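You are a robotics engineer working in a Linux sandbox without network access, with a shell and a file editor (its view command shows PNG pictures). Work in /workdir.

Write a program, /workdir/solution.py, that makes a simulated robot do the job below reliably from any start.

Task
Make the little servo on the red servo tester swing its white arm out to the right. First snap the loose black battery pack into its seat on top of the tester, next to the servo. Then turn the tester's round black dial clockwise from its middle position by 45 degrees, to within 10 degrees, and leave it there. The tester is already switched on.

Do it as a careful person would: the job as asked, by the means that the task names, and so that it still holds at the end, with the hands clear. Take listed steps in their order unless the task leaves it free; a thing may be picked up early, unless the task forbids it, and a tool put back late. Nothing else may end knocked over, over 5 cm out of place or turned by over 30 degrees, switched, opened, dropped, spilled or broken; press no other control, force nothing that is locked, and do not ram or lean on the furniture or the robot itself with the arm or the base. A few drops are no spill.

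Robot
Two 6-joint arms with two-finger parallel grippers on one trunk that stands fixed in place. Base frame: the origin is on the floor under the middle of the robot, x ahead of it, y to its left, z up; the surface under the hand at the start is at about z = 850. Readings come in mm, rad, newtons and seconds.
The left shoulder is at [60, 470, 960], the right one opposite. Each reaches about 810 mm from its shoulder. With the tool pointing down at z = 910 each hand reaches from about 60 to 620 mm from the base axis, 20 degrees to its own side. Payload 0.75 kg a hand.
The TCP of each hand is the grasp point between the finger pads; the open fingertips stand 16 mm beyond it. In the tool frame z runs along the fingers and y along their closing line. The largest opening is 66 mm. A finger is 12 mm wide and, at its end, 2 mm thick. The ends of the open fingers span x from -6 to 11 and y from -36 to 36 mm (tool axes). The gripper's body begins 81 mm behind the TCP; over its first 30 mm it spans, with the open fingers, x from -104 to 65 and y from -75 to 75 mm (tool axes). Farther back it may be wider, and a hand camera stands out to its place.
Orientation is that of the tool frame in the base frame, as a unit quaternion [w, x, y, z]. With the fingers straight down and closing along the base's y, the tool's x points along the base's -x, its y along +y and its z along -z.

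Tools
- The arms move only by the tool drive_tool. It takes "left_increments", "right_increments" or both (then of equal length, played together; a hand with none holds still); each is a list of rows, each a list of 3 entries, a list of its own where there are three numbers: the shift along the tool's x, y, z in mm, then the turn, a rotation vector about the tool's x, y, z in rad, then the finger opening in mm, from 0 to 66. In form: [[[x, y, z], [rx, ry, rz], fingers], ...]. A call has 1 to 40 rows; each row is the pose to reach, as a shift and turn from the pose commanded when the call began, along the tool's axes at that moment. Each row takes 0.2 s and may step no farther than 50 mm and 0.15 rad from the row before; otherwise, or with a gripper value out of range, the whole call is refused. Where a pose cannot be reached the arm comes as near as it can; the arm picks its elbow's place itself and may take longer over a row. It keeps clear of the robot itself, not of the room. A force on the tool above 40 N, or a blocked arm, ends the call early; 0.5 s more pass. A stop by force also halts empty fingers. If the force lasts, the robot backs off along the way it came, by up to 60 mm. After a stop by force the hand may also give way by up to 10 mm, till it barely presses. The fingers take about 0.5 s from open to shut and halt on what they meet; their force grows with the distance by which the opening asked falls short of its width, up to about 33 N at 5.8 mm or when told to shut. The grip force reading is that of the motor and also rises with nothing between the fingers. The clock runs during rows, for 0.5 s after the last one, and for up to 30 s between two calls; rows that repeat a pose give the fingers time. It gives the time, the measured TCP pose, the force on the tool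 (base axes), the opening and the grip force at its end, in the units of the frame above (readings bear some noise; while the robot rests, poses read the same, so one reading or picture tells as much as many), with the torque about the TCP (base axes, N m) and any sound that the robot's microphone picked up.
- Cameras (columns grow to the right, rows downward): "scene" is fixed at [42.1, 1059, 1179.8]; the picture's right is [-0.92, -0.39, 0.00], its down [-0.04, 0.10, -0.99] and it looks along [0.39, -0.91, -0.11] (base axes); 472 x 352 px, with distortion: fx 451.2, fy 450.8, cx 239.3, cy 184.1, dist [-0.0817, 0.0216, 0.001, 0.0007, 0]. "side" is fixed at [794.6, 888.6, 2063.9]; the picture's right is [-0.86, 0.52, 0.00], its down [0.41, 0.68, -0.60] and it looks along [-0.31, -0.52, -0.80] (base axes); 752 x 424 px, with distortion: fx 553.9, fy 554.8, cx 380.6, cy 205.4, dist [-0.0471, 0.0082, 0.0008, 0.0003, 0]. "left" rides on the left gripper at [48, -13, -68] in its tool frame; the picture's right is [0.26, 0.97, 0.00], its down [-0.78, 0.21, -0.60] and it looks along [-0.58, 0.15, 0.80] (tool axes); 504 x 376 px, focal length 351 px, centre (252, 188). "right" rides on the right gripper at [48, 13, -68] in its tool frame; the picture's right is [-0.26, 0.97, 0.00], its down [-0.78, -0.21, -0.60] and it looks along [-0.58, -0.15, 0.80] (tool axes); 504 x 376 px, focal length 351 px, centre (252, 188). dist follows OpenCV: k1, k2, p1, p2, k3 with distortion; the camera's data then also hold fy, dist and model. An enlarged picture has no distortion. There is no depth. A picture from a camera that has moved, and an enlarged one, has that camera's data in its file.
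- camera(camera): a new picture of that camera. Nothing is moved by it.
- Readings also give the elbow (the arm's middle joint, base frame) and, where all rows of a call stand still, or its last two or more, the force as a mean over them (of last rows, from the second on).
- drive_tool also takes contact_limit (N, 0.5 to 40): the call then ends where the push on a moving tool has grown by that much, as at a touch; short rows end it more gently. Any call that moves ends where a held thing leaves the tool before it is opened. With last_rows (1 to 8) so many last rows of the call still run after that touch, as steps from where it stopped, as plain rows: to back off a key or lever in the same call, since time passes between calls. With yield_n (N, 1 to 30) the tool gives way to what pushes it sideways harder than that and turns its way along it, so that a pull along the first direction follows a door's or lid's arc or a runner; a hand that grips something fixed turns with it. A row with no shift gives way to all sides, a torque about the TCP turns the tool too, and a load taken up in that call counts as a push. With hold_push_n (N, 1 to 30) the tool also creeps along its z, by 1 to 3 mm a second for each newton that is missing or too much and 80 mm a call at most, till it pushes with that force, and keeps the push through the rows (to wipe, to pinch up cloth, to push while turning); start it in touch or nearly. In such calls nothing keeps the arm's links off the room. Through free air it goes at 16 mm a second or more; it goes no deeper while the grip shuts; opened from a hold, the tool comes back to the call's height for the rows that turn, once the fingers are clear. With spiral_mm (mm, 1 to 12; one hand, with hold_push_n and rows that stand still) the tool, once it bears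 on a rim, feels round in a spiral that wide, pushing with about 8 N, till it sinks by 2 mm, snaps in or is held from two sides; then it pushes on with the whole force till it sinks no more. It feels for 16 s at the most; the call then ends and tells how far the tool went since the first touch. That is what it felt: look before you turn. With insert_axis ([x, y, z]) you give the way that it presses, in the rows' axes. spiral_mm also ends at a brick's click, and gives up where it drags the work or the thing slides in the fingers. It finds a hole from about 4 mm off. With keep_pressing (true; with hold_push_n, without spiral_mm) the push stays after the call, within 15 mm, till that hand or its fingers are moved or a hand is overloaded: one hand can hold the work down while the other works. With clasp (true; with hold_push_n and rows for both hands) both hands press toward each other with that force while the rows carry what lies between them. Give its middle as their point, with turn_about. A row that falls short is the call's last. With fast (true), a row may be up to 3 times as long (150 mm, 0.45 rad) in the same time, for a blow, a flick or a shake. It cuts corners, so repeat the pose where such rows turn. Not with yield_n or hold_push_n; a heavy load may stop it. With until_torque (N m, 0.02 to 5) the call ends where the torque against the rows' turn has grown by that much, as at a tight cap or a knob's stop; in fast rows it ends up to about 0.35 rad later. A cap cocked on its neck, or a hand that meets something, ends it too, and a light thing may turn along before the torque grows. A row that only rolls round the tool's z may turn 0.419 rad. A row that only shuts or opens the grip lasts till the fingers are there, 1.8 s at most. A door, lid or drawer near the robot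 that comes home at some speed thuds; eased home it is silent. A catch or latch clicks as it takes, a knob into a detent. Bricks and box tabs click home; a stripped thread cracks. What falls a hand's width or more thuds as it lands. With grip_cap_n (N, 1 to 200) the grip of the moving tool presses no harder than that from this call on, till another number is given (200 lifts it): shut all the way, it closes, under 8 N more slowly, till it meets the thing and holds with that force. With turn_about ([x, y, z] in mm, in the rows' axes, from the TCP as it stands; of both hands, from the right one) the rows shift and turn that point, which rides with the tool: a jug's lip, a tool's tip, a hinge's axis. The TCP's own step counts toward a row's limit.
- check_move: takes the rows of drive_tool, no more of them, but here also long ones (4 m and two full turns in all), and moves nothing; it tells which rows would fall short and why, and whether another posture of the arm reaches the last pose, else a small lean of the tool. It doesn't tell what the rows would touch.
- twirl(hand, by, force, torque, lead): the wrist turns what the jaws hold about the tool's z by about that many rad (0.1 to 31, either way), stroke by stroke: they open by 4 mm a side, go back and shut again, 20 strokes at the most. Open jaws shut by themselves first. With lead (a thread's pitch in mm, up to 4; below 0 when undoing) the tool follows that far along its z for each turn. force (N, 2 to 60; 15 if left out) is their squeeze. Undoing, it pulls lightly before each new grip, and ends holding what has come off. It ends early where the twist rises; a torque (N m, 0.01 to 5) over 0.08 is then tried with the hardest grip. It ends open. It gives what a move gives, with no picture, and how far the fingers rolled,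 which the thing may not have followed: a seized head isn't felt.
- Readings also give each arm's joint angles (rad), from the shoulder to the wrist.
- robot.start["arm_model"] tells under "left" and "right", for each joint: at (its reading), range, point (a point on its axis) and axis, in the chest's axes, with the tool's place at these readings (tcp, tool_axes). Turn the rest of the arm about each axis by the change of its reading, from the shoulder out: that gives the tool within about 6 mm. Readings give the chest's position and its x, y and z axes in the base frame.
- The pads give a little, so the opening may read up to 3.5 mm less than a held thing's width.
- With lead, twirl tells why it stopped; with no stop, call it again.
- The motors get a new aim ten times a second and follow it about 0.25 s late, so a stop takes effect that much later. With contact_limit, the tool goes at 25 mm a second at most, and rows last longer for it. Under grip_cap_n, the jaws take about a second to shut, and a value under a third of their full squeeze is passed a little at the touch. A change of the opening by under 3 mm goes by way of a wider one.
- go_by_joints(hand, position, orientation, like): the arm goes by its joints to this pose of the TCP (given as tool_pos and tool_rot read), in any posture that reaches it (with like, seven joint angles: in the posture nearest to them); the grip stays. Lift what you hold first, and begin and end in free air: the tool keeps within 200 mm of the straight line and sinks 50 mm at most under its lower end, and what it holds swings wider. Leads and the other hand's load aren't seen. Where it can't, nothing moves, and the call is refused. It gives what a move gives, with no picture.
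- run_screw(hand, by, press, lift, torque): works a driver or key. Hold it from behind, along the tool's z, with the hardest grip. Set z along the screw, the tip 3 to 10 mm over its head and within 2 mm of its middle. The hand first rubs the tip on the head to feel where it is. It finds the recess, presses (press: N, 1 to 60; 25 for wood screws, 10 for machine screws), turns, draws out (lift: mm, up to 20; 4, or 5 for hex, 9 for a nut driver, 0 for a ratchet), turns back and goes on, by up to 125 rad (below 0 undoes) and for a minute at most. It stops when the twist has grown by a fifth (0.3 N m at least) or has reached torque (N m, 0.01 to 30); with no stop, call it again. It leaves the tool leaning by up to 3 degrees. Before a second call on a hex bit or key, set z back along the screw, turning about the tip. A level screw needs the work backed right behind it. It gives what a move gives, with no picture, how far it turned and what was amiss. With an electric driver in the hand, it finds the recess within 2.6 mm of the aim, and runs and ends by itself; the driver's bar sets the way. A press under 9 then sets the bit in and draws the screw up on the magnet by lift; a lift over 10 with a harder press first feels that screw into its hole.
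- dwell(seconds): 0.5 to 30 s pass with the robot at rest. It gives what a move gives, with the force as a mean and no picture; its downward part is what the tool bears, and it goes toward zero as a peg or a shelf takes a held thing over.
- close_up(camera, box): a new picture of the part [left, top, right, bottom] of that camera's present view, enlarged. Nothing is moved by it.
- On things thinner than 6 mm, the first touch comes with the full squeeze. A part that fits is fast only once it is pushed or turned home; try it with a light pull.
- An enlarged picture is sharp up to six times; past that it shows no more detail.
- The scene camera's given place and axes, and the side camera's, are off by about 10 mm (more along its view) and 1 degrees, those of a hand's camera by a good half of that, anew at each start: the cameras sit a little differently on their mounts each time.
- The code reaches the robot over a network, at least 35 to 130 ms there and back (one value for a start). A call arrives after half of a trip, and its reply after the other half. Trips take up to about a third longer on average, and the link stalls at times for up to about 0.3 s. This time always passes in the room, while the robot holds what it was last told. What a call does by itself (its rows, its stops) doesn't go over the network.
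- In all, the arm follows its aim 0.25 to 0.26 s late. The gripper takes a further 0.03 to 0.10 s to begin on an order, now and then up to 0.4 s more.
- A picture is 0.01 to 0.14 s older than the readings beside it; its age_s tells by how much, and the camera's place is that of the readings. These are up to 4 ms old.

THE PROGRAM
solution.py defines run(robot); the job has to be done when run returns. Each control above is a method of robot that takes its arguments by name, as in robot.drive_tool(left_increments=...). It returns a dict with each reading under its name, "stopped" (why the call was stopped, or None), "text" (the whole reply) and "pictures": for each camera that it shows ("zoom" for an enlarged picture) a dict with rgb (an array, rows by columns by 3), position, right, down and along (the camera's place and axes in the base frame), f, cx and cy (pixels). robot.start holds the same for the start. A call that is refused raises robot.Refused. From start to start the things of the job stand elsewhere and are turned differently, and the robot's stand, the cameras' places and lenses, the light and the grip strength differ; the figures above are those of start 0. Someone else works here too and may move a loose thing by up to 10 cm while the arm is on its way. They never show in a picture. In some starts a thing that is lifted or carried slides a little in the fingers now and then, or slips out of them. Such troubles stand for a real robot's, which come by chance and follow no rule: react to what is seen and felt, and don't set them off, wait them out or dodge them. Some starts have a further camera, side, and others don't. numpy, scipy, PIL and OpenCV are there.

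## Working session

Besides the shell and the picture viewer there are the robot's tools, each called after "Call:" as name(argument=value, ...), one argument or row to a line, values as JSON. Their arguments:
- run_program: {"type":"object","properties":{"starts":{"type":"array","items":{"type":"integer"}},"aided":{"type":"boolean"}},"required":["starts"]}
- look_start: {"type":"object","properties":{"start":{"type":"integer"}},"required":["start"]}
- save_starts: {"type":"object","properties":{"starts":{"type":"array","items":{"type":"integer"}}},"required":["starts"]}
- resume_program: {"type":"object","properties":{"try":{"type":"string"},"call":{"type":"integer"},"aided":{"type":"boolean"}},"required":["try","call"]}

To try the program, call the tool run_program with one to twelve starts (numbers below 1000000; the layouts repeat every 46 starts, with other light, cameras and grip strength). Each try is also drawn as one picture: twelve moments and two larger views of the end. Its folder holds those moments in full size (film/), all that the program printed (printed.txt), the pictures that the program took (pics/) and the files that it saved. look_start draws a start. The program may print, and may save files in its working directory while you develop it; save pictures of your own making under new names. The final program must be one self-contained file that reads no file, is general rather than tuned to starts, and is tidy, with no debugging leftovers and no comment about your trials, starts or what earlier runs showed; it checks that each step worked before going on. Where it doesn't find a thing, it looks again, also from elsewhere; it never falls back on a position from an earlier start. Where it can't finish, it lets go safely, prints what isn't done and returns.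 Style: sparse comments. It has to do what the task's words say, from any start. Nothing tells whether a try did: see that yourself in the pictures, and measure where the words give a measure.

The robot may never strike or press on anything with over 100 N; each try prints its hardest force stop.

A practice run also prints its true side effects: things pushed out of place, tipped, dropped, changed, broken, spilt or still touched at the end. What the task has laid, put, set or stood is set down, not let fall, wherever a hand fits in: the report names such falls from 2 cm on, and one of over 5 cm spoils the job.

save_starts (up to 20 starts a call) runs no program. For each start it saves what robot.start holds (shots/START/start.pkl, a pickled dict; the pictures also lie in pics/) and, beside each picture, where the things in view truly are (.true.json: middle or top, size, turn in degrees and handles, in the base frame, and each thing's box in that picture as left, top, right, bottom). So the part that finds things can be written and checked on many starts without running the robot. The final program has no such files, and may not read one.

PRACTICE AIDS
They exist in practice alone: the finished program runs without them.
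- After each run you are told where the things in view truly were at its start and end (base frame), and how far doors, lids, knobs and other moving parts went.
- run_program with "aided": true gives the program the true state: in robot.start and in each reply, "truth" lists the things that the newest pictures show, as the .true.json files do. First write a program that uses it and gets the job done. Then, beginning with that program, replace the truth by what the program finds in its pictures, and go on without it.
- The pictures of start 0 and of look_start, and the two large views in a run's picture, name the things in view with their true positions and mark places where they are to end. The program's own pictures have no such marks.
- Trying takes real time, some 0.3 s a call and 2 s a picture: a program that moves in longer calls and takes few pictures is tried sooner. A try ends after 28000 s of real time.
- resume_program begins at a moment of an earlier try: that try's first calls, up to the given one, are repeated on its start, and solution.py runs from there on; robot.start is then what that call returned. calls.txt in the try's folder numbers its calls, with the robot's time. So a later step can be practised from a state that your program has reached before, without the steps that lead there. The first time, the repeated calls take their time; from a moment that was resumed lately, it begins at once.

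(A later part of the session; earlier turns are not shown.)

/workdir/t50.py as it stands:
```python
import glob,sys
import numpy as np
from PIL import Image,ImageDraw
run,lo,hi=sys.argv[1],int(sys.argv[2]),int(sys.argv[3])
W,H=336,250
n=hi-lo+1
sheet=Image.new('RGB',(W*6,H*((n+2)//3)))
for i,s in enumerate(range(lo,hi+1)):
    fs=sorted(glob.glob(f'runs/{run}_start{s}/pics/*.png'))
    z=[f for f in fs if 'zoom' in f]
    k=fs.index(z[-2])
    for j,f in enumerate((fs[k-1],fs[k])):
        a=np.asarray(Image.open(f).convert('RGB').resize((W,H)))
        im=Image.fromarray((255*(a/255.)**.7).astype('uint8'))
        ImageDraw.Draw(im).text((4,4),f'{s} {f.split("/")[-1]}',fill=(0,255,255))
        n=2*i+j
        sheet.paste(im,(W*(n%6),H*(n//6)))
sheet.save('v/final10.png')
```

Call:
run_program(
  starts=[446,447,448,449,450,451,452,453,454,455,456,457],
)

```text
start 446: the program ran to its end; ended at 281 s after 108 calls; force stops 0; side effects: none; picture: runs/043_start446/film.png
truly, at the start (base frame, mm): servo tester middle [620.0, 112.0, 884.0], turned -48.0 degrees; servo angle dial middle [577.0, 124.0, 889.0], turned to -0.0 degrees (shut -90.0, open 90.0); battery pack middle [450.0, 0.0, 865.0], turned -90.0 degrees; jumper wire middle [506.0, 278.0, 852.0], turned 50.0 degrees; servo horn middle [626.0, 155.0, 921.0], turned to -0.0 degrees (shut -92.0, open 92.0); practice board middle [570.0, 340.0, 858.0], turned -86.0 degrees; servo tester switch middle [603.0, 89.0, 882.0], turned to 12.0 degrees (shut -12.0, open 12.0); sweep button middle [627.0, 62.0, 883.0], slid to -0.0 (shut 0.0, open 3.0); flux brush middle [538.0, 475.0, 866.0], turned -32.0 degrees; three-way terminal block middle [628.0, 365.0, 857.0], turned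 -62.0 degrees
truly, at the end (base frame, mm): servo tester middle [616.0, 109.0, 884.0], turned -50.0 degrees; servo angle dial middle [573.0, 123.0, 889.0], turned to 47.5 degrees (shut -90.0, open 90.0); alcohol dispenser dish middle [550.0, 550.0, 950.0], slid to -0.0 (shut 0.0, open 7.0); flux brush middle [538.0, 475.0, 866.0], turned -32.0 degrees; alcohol dispenser middle [550.0, 550.0, 894.0], turned -90.0 degrees; jumper wire middle [506.0, 278.0, 852.0], turned 50.0 degrees; practice board middle [570.0, 340.0, 858.0], turned -86.0 degrees; three-way terminal block middle [628.0, 365.0, 857.0], turned -62.0 degrees
truly, parts that move: servo angle dial turns from -90 (shut) to 90 (open) degrees: -0 at the start, -0 to 47.5 on the way, 47.5 at the end; servo horn turns from -92 (shut) to 92 (open) degrees: -0 at the start, -0 to 47.3 on the way, 47.3 at the end; servo tester switch turns from -12 (shut) to 12 (open) degrees: 12 at the start, 12 to 12 on the way, 12 at the end; sweep button slides from 0 (shut) to 3 (open) mm: -0 at the start, -0 to -0 on the way, -0 at the end; alcohol dispenser dish slides from 0 (shut) to 7 (open) mm: -0 at the start, -0 to -0 on the way, -0 at the end; soldering station switch turns from -12 (shut) to 12 (open) degrees: -12 at the start, -12 to -12 on the way, -12 at the end; fifth-lowest-row far-left drawer slides from 0 (shut) to 118 (open) mm: 0 at the start, 0 to 0 on the way, 0 at the end; fourth-lowest-row far-left drawer slides from 0 (shut) to 118 (open) mm: 0 at the start, 0 to 0 on the way, 0 at the end
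Done.

start 447: the program ran to its end; ended at 144 s after 63 calls; force stops 0; side effects: none; picture: runs/043_start447/film.png
truly, at the start (base frame, mm): servo tester middle [571.0, -98.0, 884.0], turned -24.0 degrees; servo angle dial middle [527.0, -105.0, 889.0], turned to -0.0 degrees (shut -90.0, open 90.0); battery pack middle [450.0, -200.0, 865.0], turned -90.0 degrees; jumper wire middle [506.0, 78.0, 852.0], turned 50.0 degrees; servo tester switch middle [565.0, -126.0, 882.0], turned to 12.0 degrees (shut -12.0, open 12.0); servo horn middle [559.0, -56.0, 921.0], turned to -0.0 degrees (shut -92.0, open 92.0); sweep button middle [598.0, -141.0, 883.0], slid to -0.0 (shut 0.0, open 3.0); jumper wire middle [528.0, 202.0, 852.0], turned -55.0 degrees; practice board middle [570.0, 140.0, 858.0], turned -86.0 degrees; flux brush middle [538.0, 275.0, 866.0], turned -32.0 degrees; jumper wire middle [569.0, 229.0, 852.0], turned -15.0 degrees; alcohol dispenser dish middle [550.0, 350.0, 950.0], slid to -0.0 (shut 0.0, open 7.0); three-way terminal block middle [628.0, 165.0, 857.0], turned -62.0 degrees; alcohol dispenser middle [550.0, 350.0, 894.0], turned -90.0 degrees
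truly, at the end (base frame, mm): servo tester middle [570.0, -98.0, 884.0], turned -24.0 degrees; servo angle dial middle [526.0, -104.0, 889.0], turned to 45.1 degrees (shut -90.0, open 90.0); alcohol dispenser dish middle [550.0, 350.0, 950.0], slid to -0.0 (shut 0.0, open 7.0); alcohol dispenser middle [550.0, 350.0, 894.0], turned -90.0 degrees; vise crank middle [540.0, 583.0, 886.0], turned to 0.0 degrees (shut 0.0, open 3960.0); printed block middle [555.0, 472.0, 863.0], turned -66.0 degrees; flux brush middle [538.0, 275.0, 866.0], turned -32.0 degrees; jumper wire middle [528.0, 202.0, 852.0], turned -55.0 degrees; vise jaw middle [630.0, 585.0, 885.0], slid to 0.0 (shut 0.0, open 44.0)
truly, parts that move: servo angle dial turns from -90 (shut) to 90 (open) degrees: -0 at the start, -0 to 45.5 on the way, 45.1 at the end; servo tester switch turns from -12 (shut) to 12 (open) degrees: 12 at the start, 12 to 12 on the way, 12 at the end; servo horn turns from -92 (shut) to 92 (open) degrees: -0 at the start, -0 to 45.3 on the way, 45.3 at the end; sweep button slides from 0 (shut) to 3 (open) mm: -0 at the start, -0 to -0 on the way, -0 at the end; alcohol dispenser dish slides from 0 (shut) to 7 (open) mm: -0 at the start, -0 to -0 on the way, -0 at the end; vise crank turns from 0 (shut) to 3960 (open) degrees: 0 at the start, 0 to 0 on the way, 0 at the end; vise jaw slides from 0 (shut) to 44 (open) mm: 0 at the start, 0 to 0 on the way, 0 at the end; second-lowest-row far-left drawer slides from 0 (shut) to 118 (open) mm: 0 at the start, 0 to 0 on the way, 0 at the end
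Done.

start 448: the program ran to its end; ended at 240 s after 101 calls; force stops 6, the hardest at 40 N; side effects: none; picture: runs/043_start448/film.png
truly, at the start (base frame, mm): servo tester middle [611.0, -17.0, 884.0], turned -37.0 degrees; servo angle dial middle [566.0, -13.0, 889.0], turned to -0.0 degrees (shut -90.0, open 90.0); battery pack middle [500.0, -200.0, 865.0], turned -90.0 degrees; servo tester switch middle [599.0, -43.0, 882.0], turned to 12.0 degrees (shut -12.0, open 12.0); jumper wire middle [556.0, 78.0, 852.0], turned 50.0 degrees; sweep button middle [627.0, -65.0, 883.0], slid to -0.0 (shut 0.0, open 3.0); servo horn middle [609.0, 27.0, 921.0], turned to -0.0 degrees (shut -92.0, open 92.0); jumper wire middle [579.0, 201.0, 852.0], turned -55.0 degrees; practice board middle [620.0, 140.0, 858.0], turned -86.0 degrees; flux brush middle [588.0, 275.0, 866.0], turned -32.0 degrees; alcohol dispenser dish middle [600.0, 350.0, 950.0], slid to -0.0 (shut 0.0, open 7.0)
truly, at the end (base frame, mm): servo tester middle [576.0, -21.0, 884.0], turned -47.0 degrees; servo angle dial middle [533.0, -9.0, 889.0], turned to 43.8 degrees (shut -90.0, open 90.0); alcohol dispenser dish middle [600.0, 350.0, 950.0], slid to -0.0 (shut 0.0, open 7.0); alcohol dispenser middle [600.0, 350.0, 894.0], turned -90.0 degrees; vise crank middle [590.0, 583.0, 886.0], turned to 0.0 degrees (shut 0.0, open 3960.0); printed block middle [605.0, 472.0, 863.0], turned -66.0 degrees; flux brush middle [588.0, 275.0, 866.0], turned -32.0 degrees
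truly, parts that move: servo angle dial turns from -90 (shut) to 90 (open) degrees: -0 at the start, -0.1 to 44.5 on the way, 43.8 at the end; servo tester switch turns from -12 (shut) to 12 (open) degrees: 12 at the start, 12 to 12 on the way, 12 at the end; sweep button slides from 0 (shut) to 3 (open) mm: -0 at the start, -0 to -0 on the way, -0 at the end; servo horn turns from -92 (shut) to 92 (open) degrees: -0 at the start, -0 to 44.3 on the way, 44.3 at the end; alcohol dispenser dish slides from 0 (shut) to 7 (open) mm: -0 at the start, -0 to -0 on the way, -0 at the end; vise crank turns from 0 (shut) to 3960 (open) degrees: 0 at the start, 0 to 0 on the way, 0 at the end
Done.

start 449: the program ran to its end; ended at 400 s after 188 calls; force stops 0; side effects: none; picture: runs/043_start449/film.png
truly, at the start (base frame, mm): servo tester middle [644.0, 176.0, 884.0], turned 90.0 degrees; servo angle dial middle [668.0, 138.0, 889.0], turned to -0.0 degrees (shut -90.0, open 90.0); jumper wire middle [506.0, 278.0, 852.0], turned 50.0 degrees; battery pack middle [450.0, 0.0, 865.0], turned -90.0 degrees; practice board middle [570.0, 340.0, 858.0], turned -86.0 degrees; servo horn middle [610.0, 148.0, 921.0], turned to -0.0 degrees (shut -92.0, open 92.0); jumper wire middle [528.0, 402.0, 852.0], turned -55.0 degrees; flux brush middle [538.0, 475.0, 866.0], turned -32.0 degrees; jumper wire middle [569.0, 429.0, 852.0], turned -15.0 degrees; three-way terminal block middle [628.0, 365.0, 857.0], turned -62.0 degrees; sweep button middle [672.0, 218.0, 883.0], slid to -0.0 (shut 0.0, open 3.0); alcohol dispenser dish middle [550.0, 550.0, 950.0], slid to -0.0 (shut 0.0, open 7.0); servo tester switch middle [672.0, 182.0, 882.0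], turned to 12.0 degrees (shut -12.0, open 12.0); alcohol dispenser middle [550.0, 550.0, 894.0], turned -90.0 degrees; tied wire coil middle [695.0, 468.0, 855.0], turned -50.0 degrees
truly, at the end (base frame, mm): servo tester middle [637.0, 171.0, 884.0], turned 92.0 degrees; servo angle dial middle [663.0, 134.0, 889.0], turned to 47.8 degrees (shut -90.0, open 90.0); alcohol dispenser dish middle [550.0, 550.0, 950.0], slid to -0.0 (shut 0.0, open 7.0); flux brush middle [538.0, 475.0, 866.0], turned -32.0 degrees; alcohol dispenser middle [550.0, 550.0, 894.0], turned -90.0 degrees; jumper wire middle [528.0, 402.0, 852.0], turned -55.0 degrees; jumper wire middle [506.0, 278.0, 852.0], turned 50.0 degrees; jumper wire middle [569.0, 429.0, 852.0], turned -15.0 degrees; practice board middle [570.0, 340.0, 858.0], turned -86.0 degrees; printed block middle [555.0, 672.0, 863.0], turned -66.0 degrees; three-way terminal block middle [628.0, 365.0, 857.0], turned -62.0 degrees
truly, parts that move: servo angle dial turns from -90 (shut) to 90 (open) degrees: -0 at the start, -0.2 to 47.9 on the way, 47.8 at the end; servo horn turns from -92 (shut) to 92 (open) degrees: -0 at the start, -0 to 47.7 on the way, 47.7 at the end; sweep button slides from 0 (shut) to 3 (open) mm: -0 at the start, -0 to -0 on the way, -0 at the end; alcohol dispenser dish slides from 0 (shut) to 7 (open) mm: -0 at the start, -0 to -0 on the way, -0 at the end; servo tester switch turns from -12 (shut) to 12 (open) degrees: 12 at the start, 12 to 12 on the way, 12 at the end; soldering station switch turns from -12 (shut) to 12 (open) degrees: -12 at the start, -12 to -12 on the way, -12 at the end; second-lowest-row far-left drawer slides from 0 (shut) to 118 (open) mm: 0 at the start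, 0 to 0 on the way, 0 at the end; bottom-row far-left drawer slides from 0 (shut) to 118 (open) mm: 0 at the start, 0 to 0 on the way, 0 at the end
Done.

start 450: the program ran to its end; ended at 238 s after 118 calls; force stops 0; side effects: none; picture: runs/043_start450/film.png
truly, at the start (base frame, mm): servo tester middle [641.0, 151.0, 884.0], turned 49.0 degrees; servo angle dial middle [635.0, 106.0, 889.0], turned to -0.0 degrees (shut -90.0, open 90.0); battery pack middle [450.0, 0.0, 865.0], turned -90.0 degrees; jumper wire middle [506.0, 278.0, 852.0], turned 50.0 degrees; servo horn middle [597.0, 151.0, 921.0], turned to -0.0 degrees (shut -92.0, open 92.0); practice board middle [570.0, 340.0, 858.0], turned -86.0 degrees; jumper wire middle [529.0, 401.0, 852.0], turned -55.0 degrees; flux brush middle [538.0, 475.0, 866.0], turned -32.0 degrees; jumper wire middle [569.0, 429.0, 852.0], turned -15.0 degrees; three-way terminal block middle [628.0, 365.0, 857.0], turned -62.0 degrees; alcohol dispenser dish middle [550.0, 550.0, 950.0], slid to -0.0 (shut 0.0, open 7.0); servo tester switch middle [666.0, 137.0, 882.0], turned to 12.0 degrees (shut -12.0, open 12.0); alcohol dispenser middle [550.0, 550.0, 894.0], turned -90.0 degrees; sweep button middle [690.0, 165.0, 883.0], slid to -0.0 (shut 0.0, open 3.0); tied wire coil middle [695.0, 468.0, 855.0], turned -50.0 degrees
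truly, at the end (base frame, mm): servo tester middle [601.0, 161.0, 884.0], turned 36.0 degrees; servo angle dial middle [585.0, 119.0, 889.0], turned to 45.5 degrees (shut -90.0, open 90.0); alcohol dispenser dish middle [550.0, 550.0, 950.0], slid to -0.0 (shut 0.0, open 7.0); flux brush middle [538.0, 475.0, 866.0], turned -32.0 degrees; alcohol dispenser middle [550.0, 550.0, 894.0], turned -90.0 degrees; jumper wire middle [506.0, 278.0, 852.0], turned 50.0 degrees; jumper wire middle [569.0, 429.0, 852.0], turned -15.0 degrees; practice board middle [570.0, 340.0, 858.0], turned -86.0 degrees; printed block middle [555.0, 672.0, 863.0], turned -66.0 degrees; servo horn middle [564.0, 173.0, 921.0], turned to 45.4 degrees (shut -92.0, open 92.0); three-way terminal block middle [628.0, 365.0, 857.0], turned -62.0 degrees
truly, parts that move: servo angle dial turns from -90 (shut) to 90 (open) degrees: -0 at the start, -0 to 45.9 on the way, 45.5 at the end; servo horn turns from -92 (shut) to 92 (open) degrees: -0 at the start, -0 to 45.4 on the way, 45.4 at the end; alcohol dispenser dish slides from 0 (shut) to 7 (open) mm: -0 at the start, -0 to -0 on the way, -0 at the end; servo tester switch turns from -12 (shut) to 12 (open) degrees: 12 at the start, 12 to 12 on the way, 12 at the end; sweep button slides from 0 (shut) to 3 (open) mm: -0 at the start, -0 to -0 on the way, -0 at the end; gears drawer slides from 0 (shut) to 118 (open) mm: 0 at the start, 0 to 0 on the way, 0 at the end; fifth-lowest-row third-from-left drawer slides from 0 (shut) to 118 (open) mm: 0 at the start, 0 to 0 on the way, 0 at the end; terminals drawer slides from 0 (shut) to 118 (open) mm: 0 at the start, 0 to 0 on the way, 0 at the end
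Done.

start 451: the program ran to its end; ended at 266 s after 118 calls; force stops 0; side effects: none; picture: runs/043_start451/film.png
truly, at the start (base frame, mm): servo tester middle [638.0, 192.0, 884.0], turned 78.0 degrees; servo angle dial middle [653.0, 150.0, 889.0], turned to -0.0 degrees (shut -90.0, open 90.0); battery pack middle [450.0, 0.0, 865.0], turned -90.0 degrees; jumper wire middle [506.0, 278.0, 852.0], turned 50.0 degrees; servo horn middle [599.0, 172.0, 921.0], turned to -0.0 degrees (shut -92.0, open 92.0); practice board middle [570.0, 340.0, 858.0], turned -86.0 degrees; jumper wire middle [529.0, 401.0, 852.0], turned -55.0 degrees
truly, at the end (base frame, mm): servo tester middle [640.0, 184.0, 884.0], turned 78.0 degrees; servo angle dial middle [655.0, 142.0, 889.0], turned to 43.3 degrees (shut -90.0, open 90.0); alcohol dispenser dish middle [550.0, 550.0, 950.0], slid to -0.0 (shut 0.0, open 7.0); flux brush middle [538.0, 475.0, 866.0], turned -32.0 degrees; alcohol dispenser middle [550.0, 550.0, 894.0], turned -90.0 degrees; jumper wire middle [506.0, 278.0, 852.0], turned 50.0 degrees; jumper wire middle [569.0, 429.0, 852.0], turned -15.0 degrees; practice board middle [570.0, 340.0, 858.0], turned -86.0 degrees; three-way terminal block middle [628.0, 365.0, 857.0], turned -62.0 degrees
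truly, parts that move: servo angle dial turns from -90 (shut) to 90 (open) degrees: -0 at the start, -0 to 43.3 on the way, 43.3 at the end; servo horn turns from -92 (shut) to 92 (open) degrees: -0 at the start, -0 to 42.8 on the way, 42.8 at the end; alcohol dispenser dish slides from 0 (shut) to 7 (open) mm: -0 at the start, -0 to -0 on the way, -0 at the end; servo tester switch turns from -12 (shut) to 12 (open) degrees: 12 at the start, 12 to 12 on the way, 12 at the end; sweep button slides from 0 (shut) to 3 (open) mm: -0 at the start, -0 to -0 on the way, -0 at the end; fifth-lowest-row third-from-left drawer slides from 0 (shut) to 118 (open) mm: 0 at the start, 0 to 0 on the way, 0 at the end; fifth-lowest-row second-from-left drawer slides from 0 (shut) to 118 (open) mm: 0 at the start, 0 to 0 on the way, 0 at the end; fourth-lowest-row third-from-left drawer slides from 0 (shut) to 118 (open) mm: 0 at the start, 0 to 0 on the way, 0 at the end
Done.

start 452: the program ran to its end; ended at 492 s after 233 calls; force stops 0; side effects: none; picture: runs/043_start452/film.png
truly, at the start (base frame, mm): servo tester middle [539.0, -18.0, 884.0], turned -142.0 degrees; servo angle dial middle [554.0, 24.0, 889.0], turned to -0.0 degrees (shut -90.0, open 90.0); battery pack middle [450.0, -150.0, 865.0], turned -90.0 degrees; sweep button middle [489.0, -22.0, 883.0], slid to -0.0 (shut 0.0, open 3.0); servo tester switch middle [517.0, 0.0, 882.0], turned to 12.0 degrees (shut -12.0, open 12.0); jumper wire middle [506.0, 128.0, 852.0], turned 50.0 degrees; servo horn middle [582.0, -27.0, 921.0], turned to -0.0 degrees (shut -92.0, open 92.0); practice board middle [570.0, 190.0, 858.0], turned -86.0 degrees; jumper wire middle [528.0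, 252.0, 852.0], turned -55.0 degrees; flux brush middle [538.0, 325.0, 866.0], turned -32.0 degrees; jumper wire middle [569.0, 279.0, 852.0], turned -15.0 degrees; three-way terminal block middle [628.0, 215.0, 857.0], turned -62.0 degrees; alcohol dispenser dish middle [550.0, 400.0, 950.0], slid to -0.0 (shut 0.0, open 7.0)
truly, at the end (base frame, mm): servo tester middle [539.0, -18.0, 884.0], turned -143.0 degrees; servo angle dial middle [555.0, 24.0, 889.0], turned to 46.7 degrees (shut -90.0, open 90.0); alcohol dispenser dish middle [550.0, 400.0, 950.0], slid to -0.0 (shut 0.0, open 7.0); alcohol dispenser middle [550.0, 400.0, 894.0], turned -90.0 degrees; flux brush middle [538.0, 325.0, 866.0], turned -32.0 degrees; printed block middle [555.0, 522.0, 863.0], turned -66.0 degrees; vise crank middle [540.0, 633.0, 886.0], turned to 0.0 degrees (shut 0.0, open 3960.0)
truly, parts that move: servo angle dial turns from -90 (shut) to 90 (open) degrees: -0 at the start, -0 to 46.7 on the way, 46.7 at the end; sweep button slides from 0 (shut) to 3 (open) mm: -0 at the start, -0 to -0 on the way, -0 at the end; servo tester switch turns from -12 (shut) to 12 (open) degrees: 12 at the start, 12 to 12 on the way, 12 at the end; servo horn turns from -92 (shut) to 92 (open) degrees: -0 at the start, -0 to 46.7 on the way, 46.7 at the end; alcohol dispenser dish slides from 0 (shut) to 7 (open) mm: -0 at the start, -0 to -0 on the way, -0 at the end; vise crank turns from 0 (shut) to 3960 (open) degrees: 0 at the start, 0 to 0 on the way, 0 at the end
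Done.

start 453: the program ran to its end; ended at 194 s after 95 calls; force stops 0; side effects: none; picture: runs/043_start453/film.png
truly, at the start (base frame, mm): servo tester middle [537.0, -47.0, 884.0], turned -160.0 degrees; servo angle dial middle [565.0, -12.0, 889.0], turned to -0.0 degrees (shut -90.0, open 90.0); battery pack middle [450.0, -200.0, 865.0], turned -90.0 degrees; sweep button middle [488.0, -35.0, 883.0], slid to -0.0 (shut 0.0, open 3.0); servo tester switch middle [522.0, -23.0, 882.0], turned to 12.0 degrees (shut -12.0, open 12.0); servo horn middle [575.0, -69.0, 921.0], turned to -0.0 degrees (shut -92.0, open 92.0); jumper wire middle [506.0, 78.0, 852.0], turned 50.0 degrees; jumper wire middle [528.0, 202.0, 852.0], turned -55.0 degrees; practice board middle [570.0, 140.0, 858.0], turned -86.0 degrees; flux brush middle [538.0, 275.0, 866.0], turned -32.0 degrees; jumper wire middle [569.0, 229.0, 852.0], turned -15.0 degrees; alcohol dispenser dish middle [550.0, 350.0, 950.0], slid to -0.0 (shut 0.0, open 7.0); alcohol dispenser middle [550.0, 350.0, 894.0], turned -90.0 degrees; three-way terminal block middle [628.0, 165.0, 857.0], turned -62.0 degrees
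truly, at the end (base frame, mm): servo tester middle [537.0, -47.0, 884.0], turned -161.0 degrees; servo angle dial middle [565.0, -12.0, 889.0], turned to 47.2 degrees (shut -90.0, open 90.0); alcohol dispenser dish middle [550.0, 350.0, 950.0], slid to -0.0 (shut 0.0, open 7.0); alcohol dispenser middle [550.0, 350.0, 894.0], turned -90.0 degrees; vise crank middle [540.0, 583.0, 886.0], turned to 0.0 degrees (shut 0.0, open 3960.0); printed block middle [555.0, 472.0, 863.0], turned -66.0 degrees; flux brush middle [538.0, 275.0, 866.0], turned -32.0 degrees; vise jaw middle [630.0, 585.0, 885.0], slid to 0.0 (shut 0.0, open 44.0)
truly, parts that move: servo angle dial turns from -90 (shut) to 90 (open) degrees: -0 at the start, -0.2 to 47.2 on the way, 47.2 at the end; sweep button slides from 0 (shut) to 3 (open) mm: -0 at the start, -0 to -0 on the way, -0 at the end; servo tester switch turns from -12 (shut) to 12 (open) degrees: 12 at the start, 12 to 12 on the way, 12 at the end; servo horn turns from -92 (shut) to 92 (open) degrees: -0 at the start, -0 to 47 on the way, 47 at the end; alcohol dispenser dish slides from 0 (shut) to 7 (open) mm: -0 at the start, -0 to -0 on the way, -0 at the end; vise crank turns from 0 (shut) to 3960 (open) degrees: 0 at the start, 0 to 0 on the way, 0 at the end; vise jaw slides from 0 (shut) to 44 (open) mm: 0 at the start, 0 to 0 on the way, 0 at the end
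Done.

start 454: the program ran to its end; ended at 290 s after 127 calls; force stops 0; side effects: none; picture: runs/043_start454/film.png
truly, at the start (base frame, mm): servo tester middle [605.0, 78.0, 884.0], turned 44.0 degrees; servo angle dial middle [594.0, 34.0, 889.0], turned to -0.0 degrees (shut -90.0, open 90.0); battery pack middle [450.0, -100.0, 865.0], turned -90.0 degrees; vise crank middle [540.0, 683.0, 886.0], turned to 0.0 degrees (shut 0.0, open 3960.0); scrap cup middle [550.0, 820.0, 880.0], turned -90.0 degrees; printed block middle [555.0, 572.0, 863.0], turned -66.0 degrees; vise jaw middle [630.0, 685.0, 885.0], slid to 0.0 (shut 0.0, open 44.0); servo horn middle [562.0, 83.0, 921.0], turned to -0.0 degrees (shut -92.0, open 92.0); alcohol dispenser dish middle [550.0, 450.0, 950.0], slid to -0.0 (shut 0.0, open 7.0); small vise middle [645.0, 685.0, 876.0], turned -90.0 degrees; alcohol dispenser middle [550.0, 450.0, 894.0], turned -90.0 degrees; parts dish middle [645.0, 900.0, 867.0], turned -90.0 degrees; jumper wire middle [506.0, 178.0, 852.0], turned 50.0 degrees; potentiometer middle [696.0, 774.0, 861.0], turned 40.0 degrees; servo tester switch middle [629.0, 62.0, 882.0], turned to 12.0 degrees (shut -12.0, open 12.0)
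truly, at the end (base frame, mm): servo tester middle [594.0, 72.0, 884.0], turned 36.0 degrees; servo angle dial middle [578.0, 31.0, 889.0], turned to 46.9 degrees (shut -90.0, open 90.0); alcohol dispenser dish middle [550.0, 450.0, 950.0], slid to -0.0 (shut 0.0, open 7.0); alcohol dispenser middle [550.0, 450.0, 894.0], turned -90.0 degrees; flux brush middle [538.0, 375.0, 866.0], turned -32.0 degrees; printed block middle [555.0, 572.0, 863.0], turned -66.0 degrees; jumper wire middle [528.0, 302.0, 852.0], turned -55.0 degrees; jumper wire middle [569.0, 329.0, 852.0], turned -15.0 degrees; vise crank middle [540.0, 683.0, 886.0], turned to 0.0 degrees (shut 0.0, open 3960.0); practice board middle [570.0, 240.0, 858.0], turned -86.0 degrees
truly, parts that move: servo angle dial turns from -90 (shut) to 90 (open) degrees: -0 at the start, -0 to 46.9 on the way, 46.9 at the end; vise crank turns from 0 (shut) to 3960 (open) degrees: 0 at the start, 0 to 0 on the way, 0 at the end; vise jaw slides from 0 (shut) to 44 (open) mm: 0 at the start, 0 to 0 on the way, 0 at the end; servo horn turns from -92 (shut) to 92 (open) degrees: -0 at the start, -0 to 46.5 on the way, 46.5 at the end; alcohol dispenser dish slides from 0 (shut) to 7 (open) mm: -0 at the start, -0 to -0 on the way, -0 at the end; servo tester switch turns from -12 (shut) to 12 (open) degrees: 12 at the start, 12 to 12 on the way, 12 at the end; sweep button slides from 0 (shut) to 3 (open) mm: -0 at the start, -0 to -0 on the way, -0 at the end
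Done.

start 455: the program ran to its end; ended at 254 s after 128 calls; force stops 0; side effects: none; picture: runs/043_start455/film.png
truly, at the start (base frame, mm): servo tester middle [587.0, -102.0, 884.0], turned 84.0 degrees; servo angle dial middle [607.0, -142.0, 889.0], turned to -0.0 degrees (shut -90.0, open 90.0); battery pack middle [450.0, -200.0, 865.0], turned -90.0 degrees; jumper wire middle [506.0, 78.0, 852.0], turned 50.0 degrees; servo horn middle [551.0, -126.0, 921.0], turned to -0.0 degrees (shut -92.0, open 92.0); jumper wire middle [528.0, 202.0, 852.0], turned -55.0 degrees; practice board middle [570.0, 140.0, 858.0], turned -86.0 degrees; flux brush middle [538.0, 275.0, 866.0], turned -32.0 degrees; servo tester switch middle [615.0, -99.0, 882.0], turned to 12.0 degrees (shut -12.0, open 12.0); sweep button middle [619.0, -63.0, 883.0], slid to -0.0 (shut 0.0, open 3.0); jumper wire middle [569.0, 229.0, 852.0], turned -15.0 degrees; alcohol dispenser dish middle [550.0, 350.0, 950.0], slid to -0.0 (shut 0.0, open 7.0); three-way terminal block middle [628.0, 165.0, 857.0], turned -62.0 degrees; alcohol dispenser middle [550.0, 350.0, 894.0], turned -90.0 degrees
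truly, at the end (base frame, mm): servo tester middle [582.0, -100.0, 884.0], turned 77.0 degrees; servo angle dial middle [597.0, -142.0, 889.0], turned to 46.5 degrees (shut -90.0, open 90.0); alcohol dispenser dish middle [550.0, 350.0, 950.0], slid to -0.0 (shut 0.0, open 7.0); alcohol dispenser middle [550.0, 350.0, 894.0], turned -90.0 degrees; vise crank middle [540.0, 583.0, 886.0], turned to 0.0 degrees (shut 0.0, open 3960.0); printed block middle [555.0, 472.0, 863.0], turned -66.0 degrees; flux brush middle [538.0, 275.0, 866.0], turned -32.0 degrees; vise jaw middle [630.0, 585.0, 885.0], slid to 0.0 (shut 0.0, open 44.0)
truly, parts that move: servo angle dial turns from -90 (shut) to 90 (open) degrees: -0 at the start, -0.1 to 46.5 on the way, 46.5 at the end; servo horn turns from -92 (shut) to 92 (open) degrees: -0 at the start, -0 to 46.3 on the way, 46.3 at the end; servo tester switch turns from -12 (shut) to 12 (open) degrees: 12 at the start, 12 to 12 on the way, 12 at the end; sweep button slides from 0 (shut) to 3 (open) mm: -0 at the start, -0 to -0 on the way, -0 at the end; alcohol dispenser dish slides from 0 (shut) to 7 (open) mm: -0 at the start, -0 to -0 on the way, -0 at the end; vise crank turns from 0 (shut) to 3960 (open) degrees: 0 at the start, 0 to 0 on the way, 0 at the end; vise jaw slides from 0 (shut) to 44 (open) mm: 0 at the start, 0 to 0 on the way, 0 at the end
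Done.

start 456: the program ran to its end; ended at 181 s after 94 calls; force stops 0; side effects: none; picture: runs/043_start456/film.png
truly, at the start (base frame, mm): servo tester middle [576.0, -96.0, 884.0], turned -172.0 degrees; servo angle dial middle [610.0, -67.0, 889.0], turned to -0.0 degrees (shut -90.0, open 90.0); battery pack middle [450.0, -200.0, 865.0], turned -90.0 degrees; jumper wire middle [506.0, 78.0, 852.0], turned 50.0 degrees; sweep button middle [531.0, -74.0, 883.0], slid to -0.0 (shut 0.0, open 3.0); jumper wire middle [528.0, 202.0, 852.0], turned -55.0 degrees; servo horn middle [608.0, -126.0, 921.0], turned to -0.0 degrees (shut -92.0, open 92.0); servo tester switch middle [566.0, -69.0, 882.0], turned to 12.0 degrees (shut -12.0, open 12.0); practice board middle [570.0, 140.0, 858.0], turned -86.0 degrees; flux brush middle [538.0, 275.0, 866.0], turned -32.0 degrees; jumper wire middle [569.0, 229.0, 852.0], turned -15.0 degrees; alcohol dispenser dish middle [550.0, 350.0, 950.0], slid to -0.0 (shut 0.0, open 7.0); three-way terminal block middle [628.0, 165.0, 857.0], turned -62.0 degrees; alcohol dispenser middle [550.0, 350.0, 894.0], turned -90.0 degrees
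truly, at the end (base frame, mm): servo tester middle [573.0, -98.0, 884.0], turned -166.0 degrees; servo angle dial middle [604.0, -65.0, 889.0], turned to 47.8 degrees (shut -90.0, open 90.0); alcohol dispenser dish middle [550.0, 350.0, 950.0], slid to -0.0 (shut 0.0, open 7.0); alcohol dispenser middle [550.0, 350.0, 894.0], turned -90.0 degrees; vise crank middle [540.0, 583.0, 886.0], turned to 0.0 degrees (shut 0.0, open 3960.0); printed block middle [555.0, 472.0, 863.0], turned -66.0 degrees; flux brush middle [538.0, 275.0, 866.0], turned -32.0 degrees; vise jaw middle [630.0, 585.0, 885.0], slid to 0.0 (shut 0.0, open 44.0)
truly, parts that move: servo angle dial turns from -90 (shut) to 90 (open) degrees: -0 at the start, -1.1 to 47.8 on the way, 47.8 at the end; sweep button slides from 0 (shut) to 3 (open) mm: -0 at the start, -0 to -0 on the way, -0 at the end; servo horn turns from -92 (shut) to 92 (open) degrees: -0 at the start, -1 to 47.4 on the way, 47.4 at the end; servo tester switch turns from -12 (shut) to 12 (open) degrees: 12 at the start, 12 to 12 on the way, 12 at the end; alcohol dispenser dish slides from 0 (shut) to 7 (open) mm: -0 at the start, -0 to -0 on the way, -0 at the end; vise crank turns from 0 (shut) to 3960 (open) degrees: 0 at the start, 0 to 0 on the way, 0 at the end; vise jaw slides from 0 (shut) to 44 (open) mm: 0 at the start, 0 to 0 on the way, 0 at the end
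Done.

start 457: the program ran to its end; ended at 135 s after 61 calls; force stops 0; side effects: none; picture: runs/043_start457/film.png
truly, at the start (base frame, mm): servo tester middle [589.0, -117.0, 884.0], turned 29.0 degrees; servo angle dial middle [567.0, -156.0, 889.0], turned to -0.0 degrees (shut -90.0, open 90.0); battery pack middle [450.0, -200.0, 865.0], turned -90.0 degrees; servo horn middle [548.0, -101.0, 921.0], turned to -0.0 degrees (shut -92.0, open 92.0); jumper wire middle [506.0, 78.0, 852.0], turned 50.0 degrees; servo tester switch middle [608.0, -139.0, 882.0], turned to 12.0 degrees (shut -12.0, open 12.0); practice board middle [570.0, 140.0, 858.0], turned -86.0 degrees; jumper wire middle [528.0, 202.0, 852.0], turned -55.0 degrees; sweep button middle [639.0, -121.0, 883.0], slid to -0.0 (shut 0.0, open 3.0); flux brush middle [538.0, 275.0, 866.0], turned -32.0 degrees; jumper wire middle [569.0, 229.0, 852.0], turned -15.0 degrees; three-way terminal block middle [628.0, 165.0, 857.0], turned -62.0 degrees; alcohol dispenser dish middle [550.0, 350.0, 950.0], slid to -0.0 (shut 0.0, open 7.0); alcohol dispenser middle [550.0, 350.0, 894.0], turned -90.0 degrees
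truly, at the end (base frame, mm): servo tester middle [588.0, -118.0, 884.0], turned 29.0 degrees; servo angle dial middle [567.0, -157.0, 889.0], turned to 46.9 degrees (shut -90.0, open 90.0); alcohol dispenser dish middle [550.0, 350.0, 950.0], slid to -0.0 (shut 0.0, open 7.0); alcohol dispenser middle [550.0, 350.0, 894.0], turned -90.0 degrees; vise crank middle [540.0, 583.0, 886.0], turned to 0.0 degrees (shut 0.0, open 3960.0); printed block middle [555.0, 472.0, 863.0], turned -66.0 degrees; flux brush middle [538.0, 275.0, 866.0], turned -32.0 degrees; vise jaw middle [630.0, 585.0, 885.0], slid to 0.0 (shut 0.0, open 44.0)
truly, parts that move: servo angle dial turns from -90 (shut) to 90 (open) degrees: -0 at the start, -0 to 46.9 on the way, 46.9 at the end; servo horn turns from -92 (shut) to 92 (open) degrees: -0 at the start, -0 to 46.6 on the way, 46.6 at the end; servo tester switch turns from -12 (shut) to 12 (open) degrees: 12 at the start, 12 to 12 on the way, 12 at the end; sweep button slides from 0 (shut) to 3 (open) mm: -0 at the start, -0 to -0 on the way, -0 at the end; alcohol dispenser dish slides from 0 (shut) to 7 (open) mm: -0 at the start, -0 to -0 on the way, -0 at the end; vise crank turns from 0 (shut) to 3960 (open) degrees: 0 at the start, 0 to 0 on the way, 0 at the end; vise jaw slides from 0 (shut) to 44 (open) mm: 0 at the start, 0 to 0 on the way, 0 at the end; fifth-lowest-row far-left drawer slides from 0 (shut) to 118 (open) mm: 0 at the start, 0 to 0 on the way, 0 at the end
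Done.
```

```bash
cd /workdir && python3 t50.py 043 446 457 && cat t62.py && head -c 1500 runs/043_start452/calls.txt; ls runs/043_start452; cat runs/043_start452/printed.txt
```

```text
import sys,glob,json,numpy as np
run=sys.argv[1]
fs=[f for f in sorted(glob.glob(f'runs/{run}/pics/*.json')) if not f.split('/')[-1].startswith('000')]
k=0;out=''
for l in open(f'runs/{run}/calls.txt'):
    n,t,_,c=l.split()[:4]
    if c=='camera':
        j=json.load(open(fs[k])); p=j.get('position')
        out+=f" {fs[k].split('_')[-1][0].upper()}{p[0]:.0f},{p[1]:.0f},{p[2]:.0f}" if p else ' ?'
        out+=' '; k+=1
    elif c=='close_up': out+=f'z\n{float(t):.0f}s '; k+=1
    else: out+=c[0]
print(out)
1 1.0 s go_by_joints
2 2.0 s go_by_joints
3 8.2 s drive_tool
4 9.0 s go_by_joints
5 14.2 s drive_tool
6 15.0 s go_by_joints
7 23.1 s drive_tool
8 23.2 s camera
9 30.6 s drive_tool
10 30.6 s camera
11 31.8 s close_up
12 37.2 s drive_tool
13 37.3 s camera
14 40.0 s drive_tool
15 40.1 s camera
16 42.2 s drive_tool
17 42.3 s camera
18 45.6 s drive_tool
19 54.2 s drive_tool
20 55.4 s drive_tool
21 55.5 s camera
22 57.8 s drive_tool
23 57.9 s camera
24 59.3 s drive_tool
25 61.5 s drive_tool
26 62.7 s drive_tool
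27 64.5 s drive_tool
28 65.3 s drive_tool
29 66.5 s drive_tool
30 69.5 s drive_tool
31 71.0 s drive_tool
32 74.6 s drive_tool
33 74.7 s camera
34 79.8 s drive_tool
35 79.9 s camera
36 80.5 s close_up
37 89.8 s drive_tool
38 91.8 s drive_tool
39 91.9 s camera
40 94.8 s drive_tool
41 94.8 s camera
42 97.2 s drive_tool
43 97.3 s camera
44 100.6 s drive_tool
45 109.3 s drive_tool
46 110.7 s drive_tool
47 110.8 s camera
48 113.0 s drive_tool
49 113.1 s camera
50 114.3 s drive_tool
51 116.5 s drive_tool
52 118.2 s drive_tool
53 120.0 s drive_tool
54 120.1 s camera
55 129.2 s drive_tool
56 134.4 s drive_tool
57 134.5 s camera
58 136.7 s drive_tool
59 138.3 s drive_tool
60 141.6 s drive_tool
61 143.6 s drive_tool
62 143.7 s camera
63 145.8 s drive_tool
64 147.5 s drive_tool
65 150.7 s drive_tool
66 152.7 s drive_tool
67 152.8 s camera
68 154.9 s drive_tool
69 156.5 s drive_tool
70 159.7 s drive_tool
71 161.7 s drive_tool
72 161.8 s camera
73 164.1 s drive_tool
74 165.8 s drive_tool
calls.txt
film
film.png
pics
printed.txt
solution.py
Done.
```

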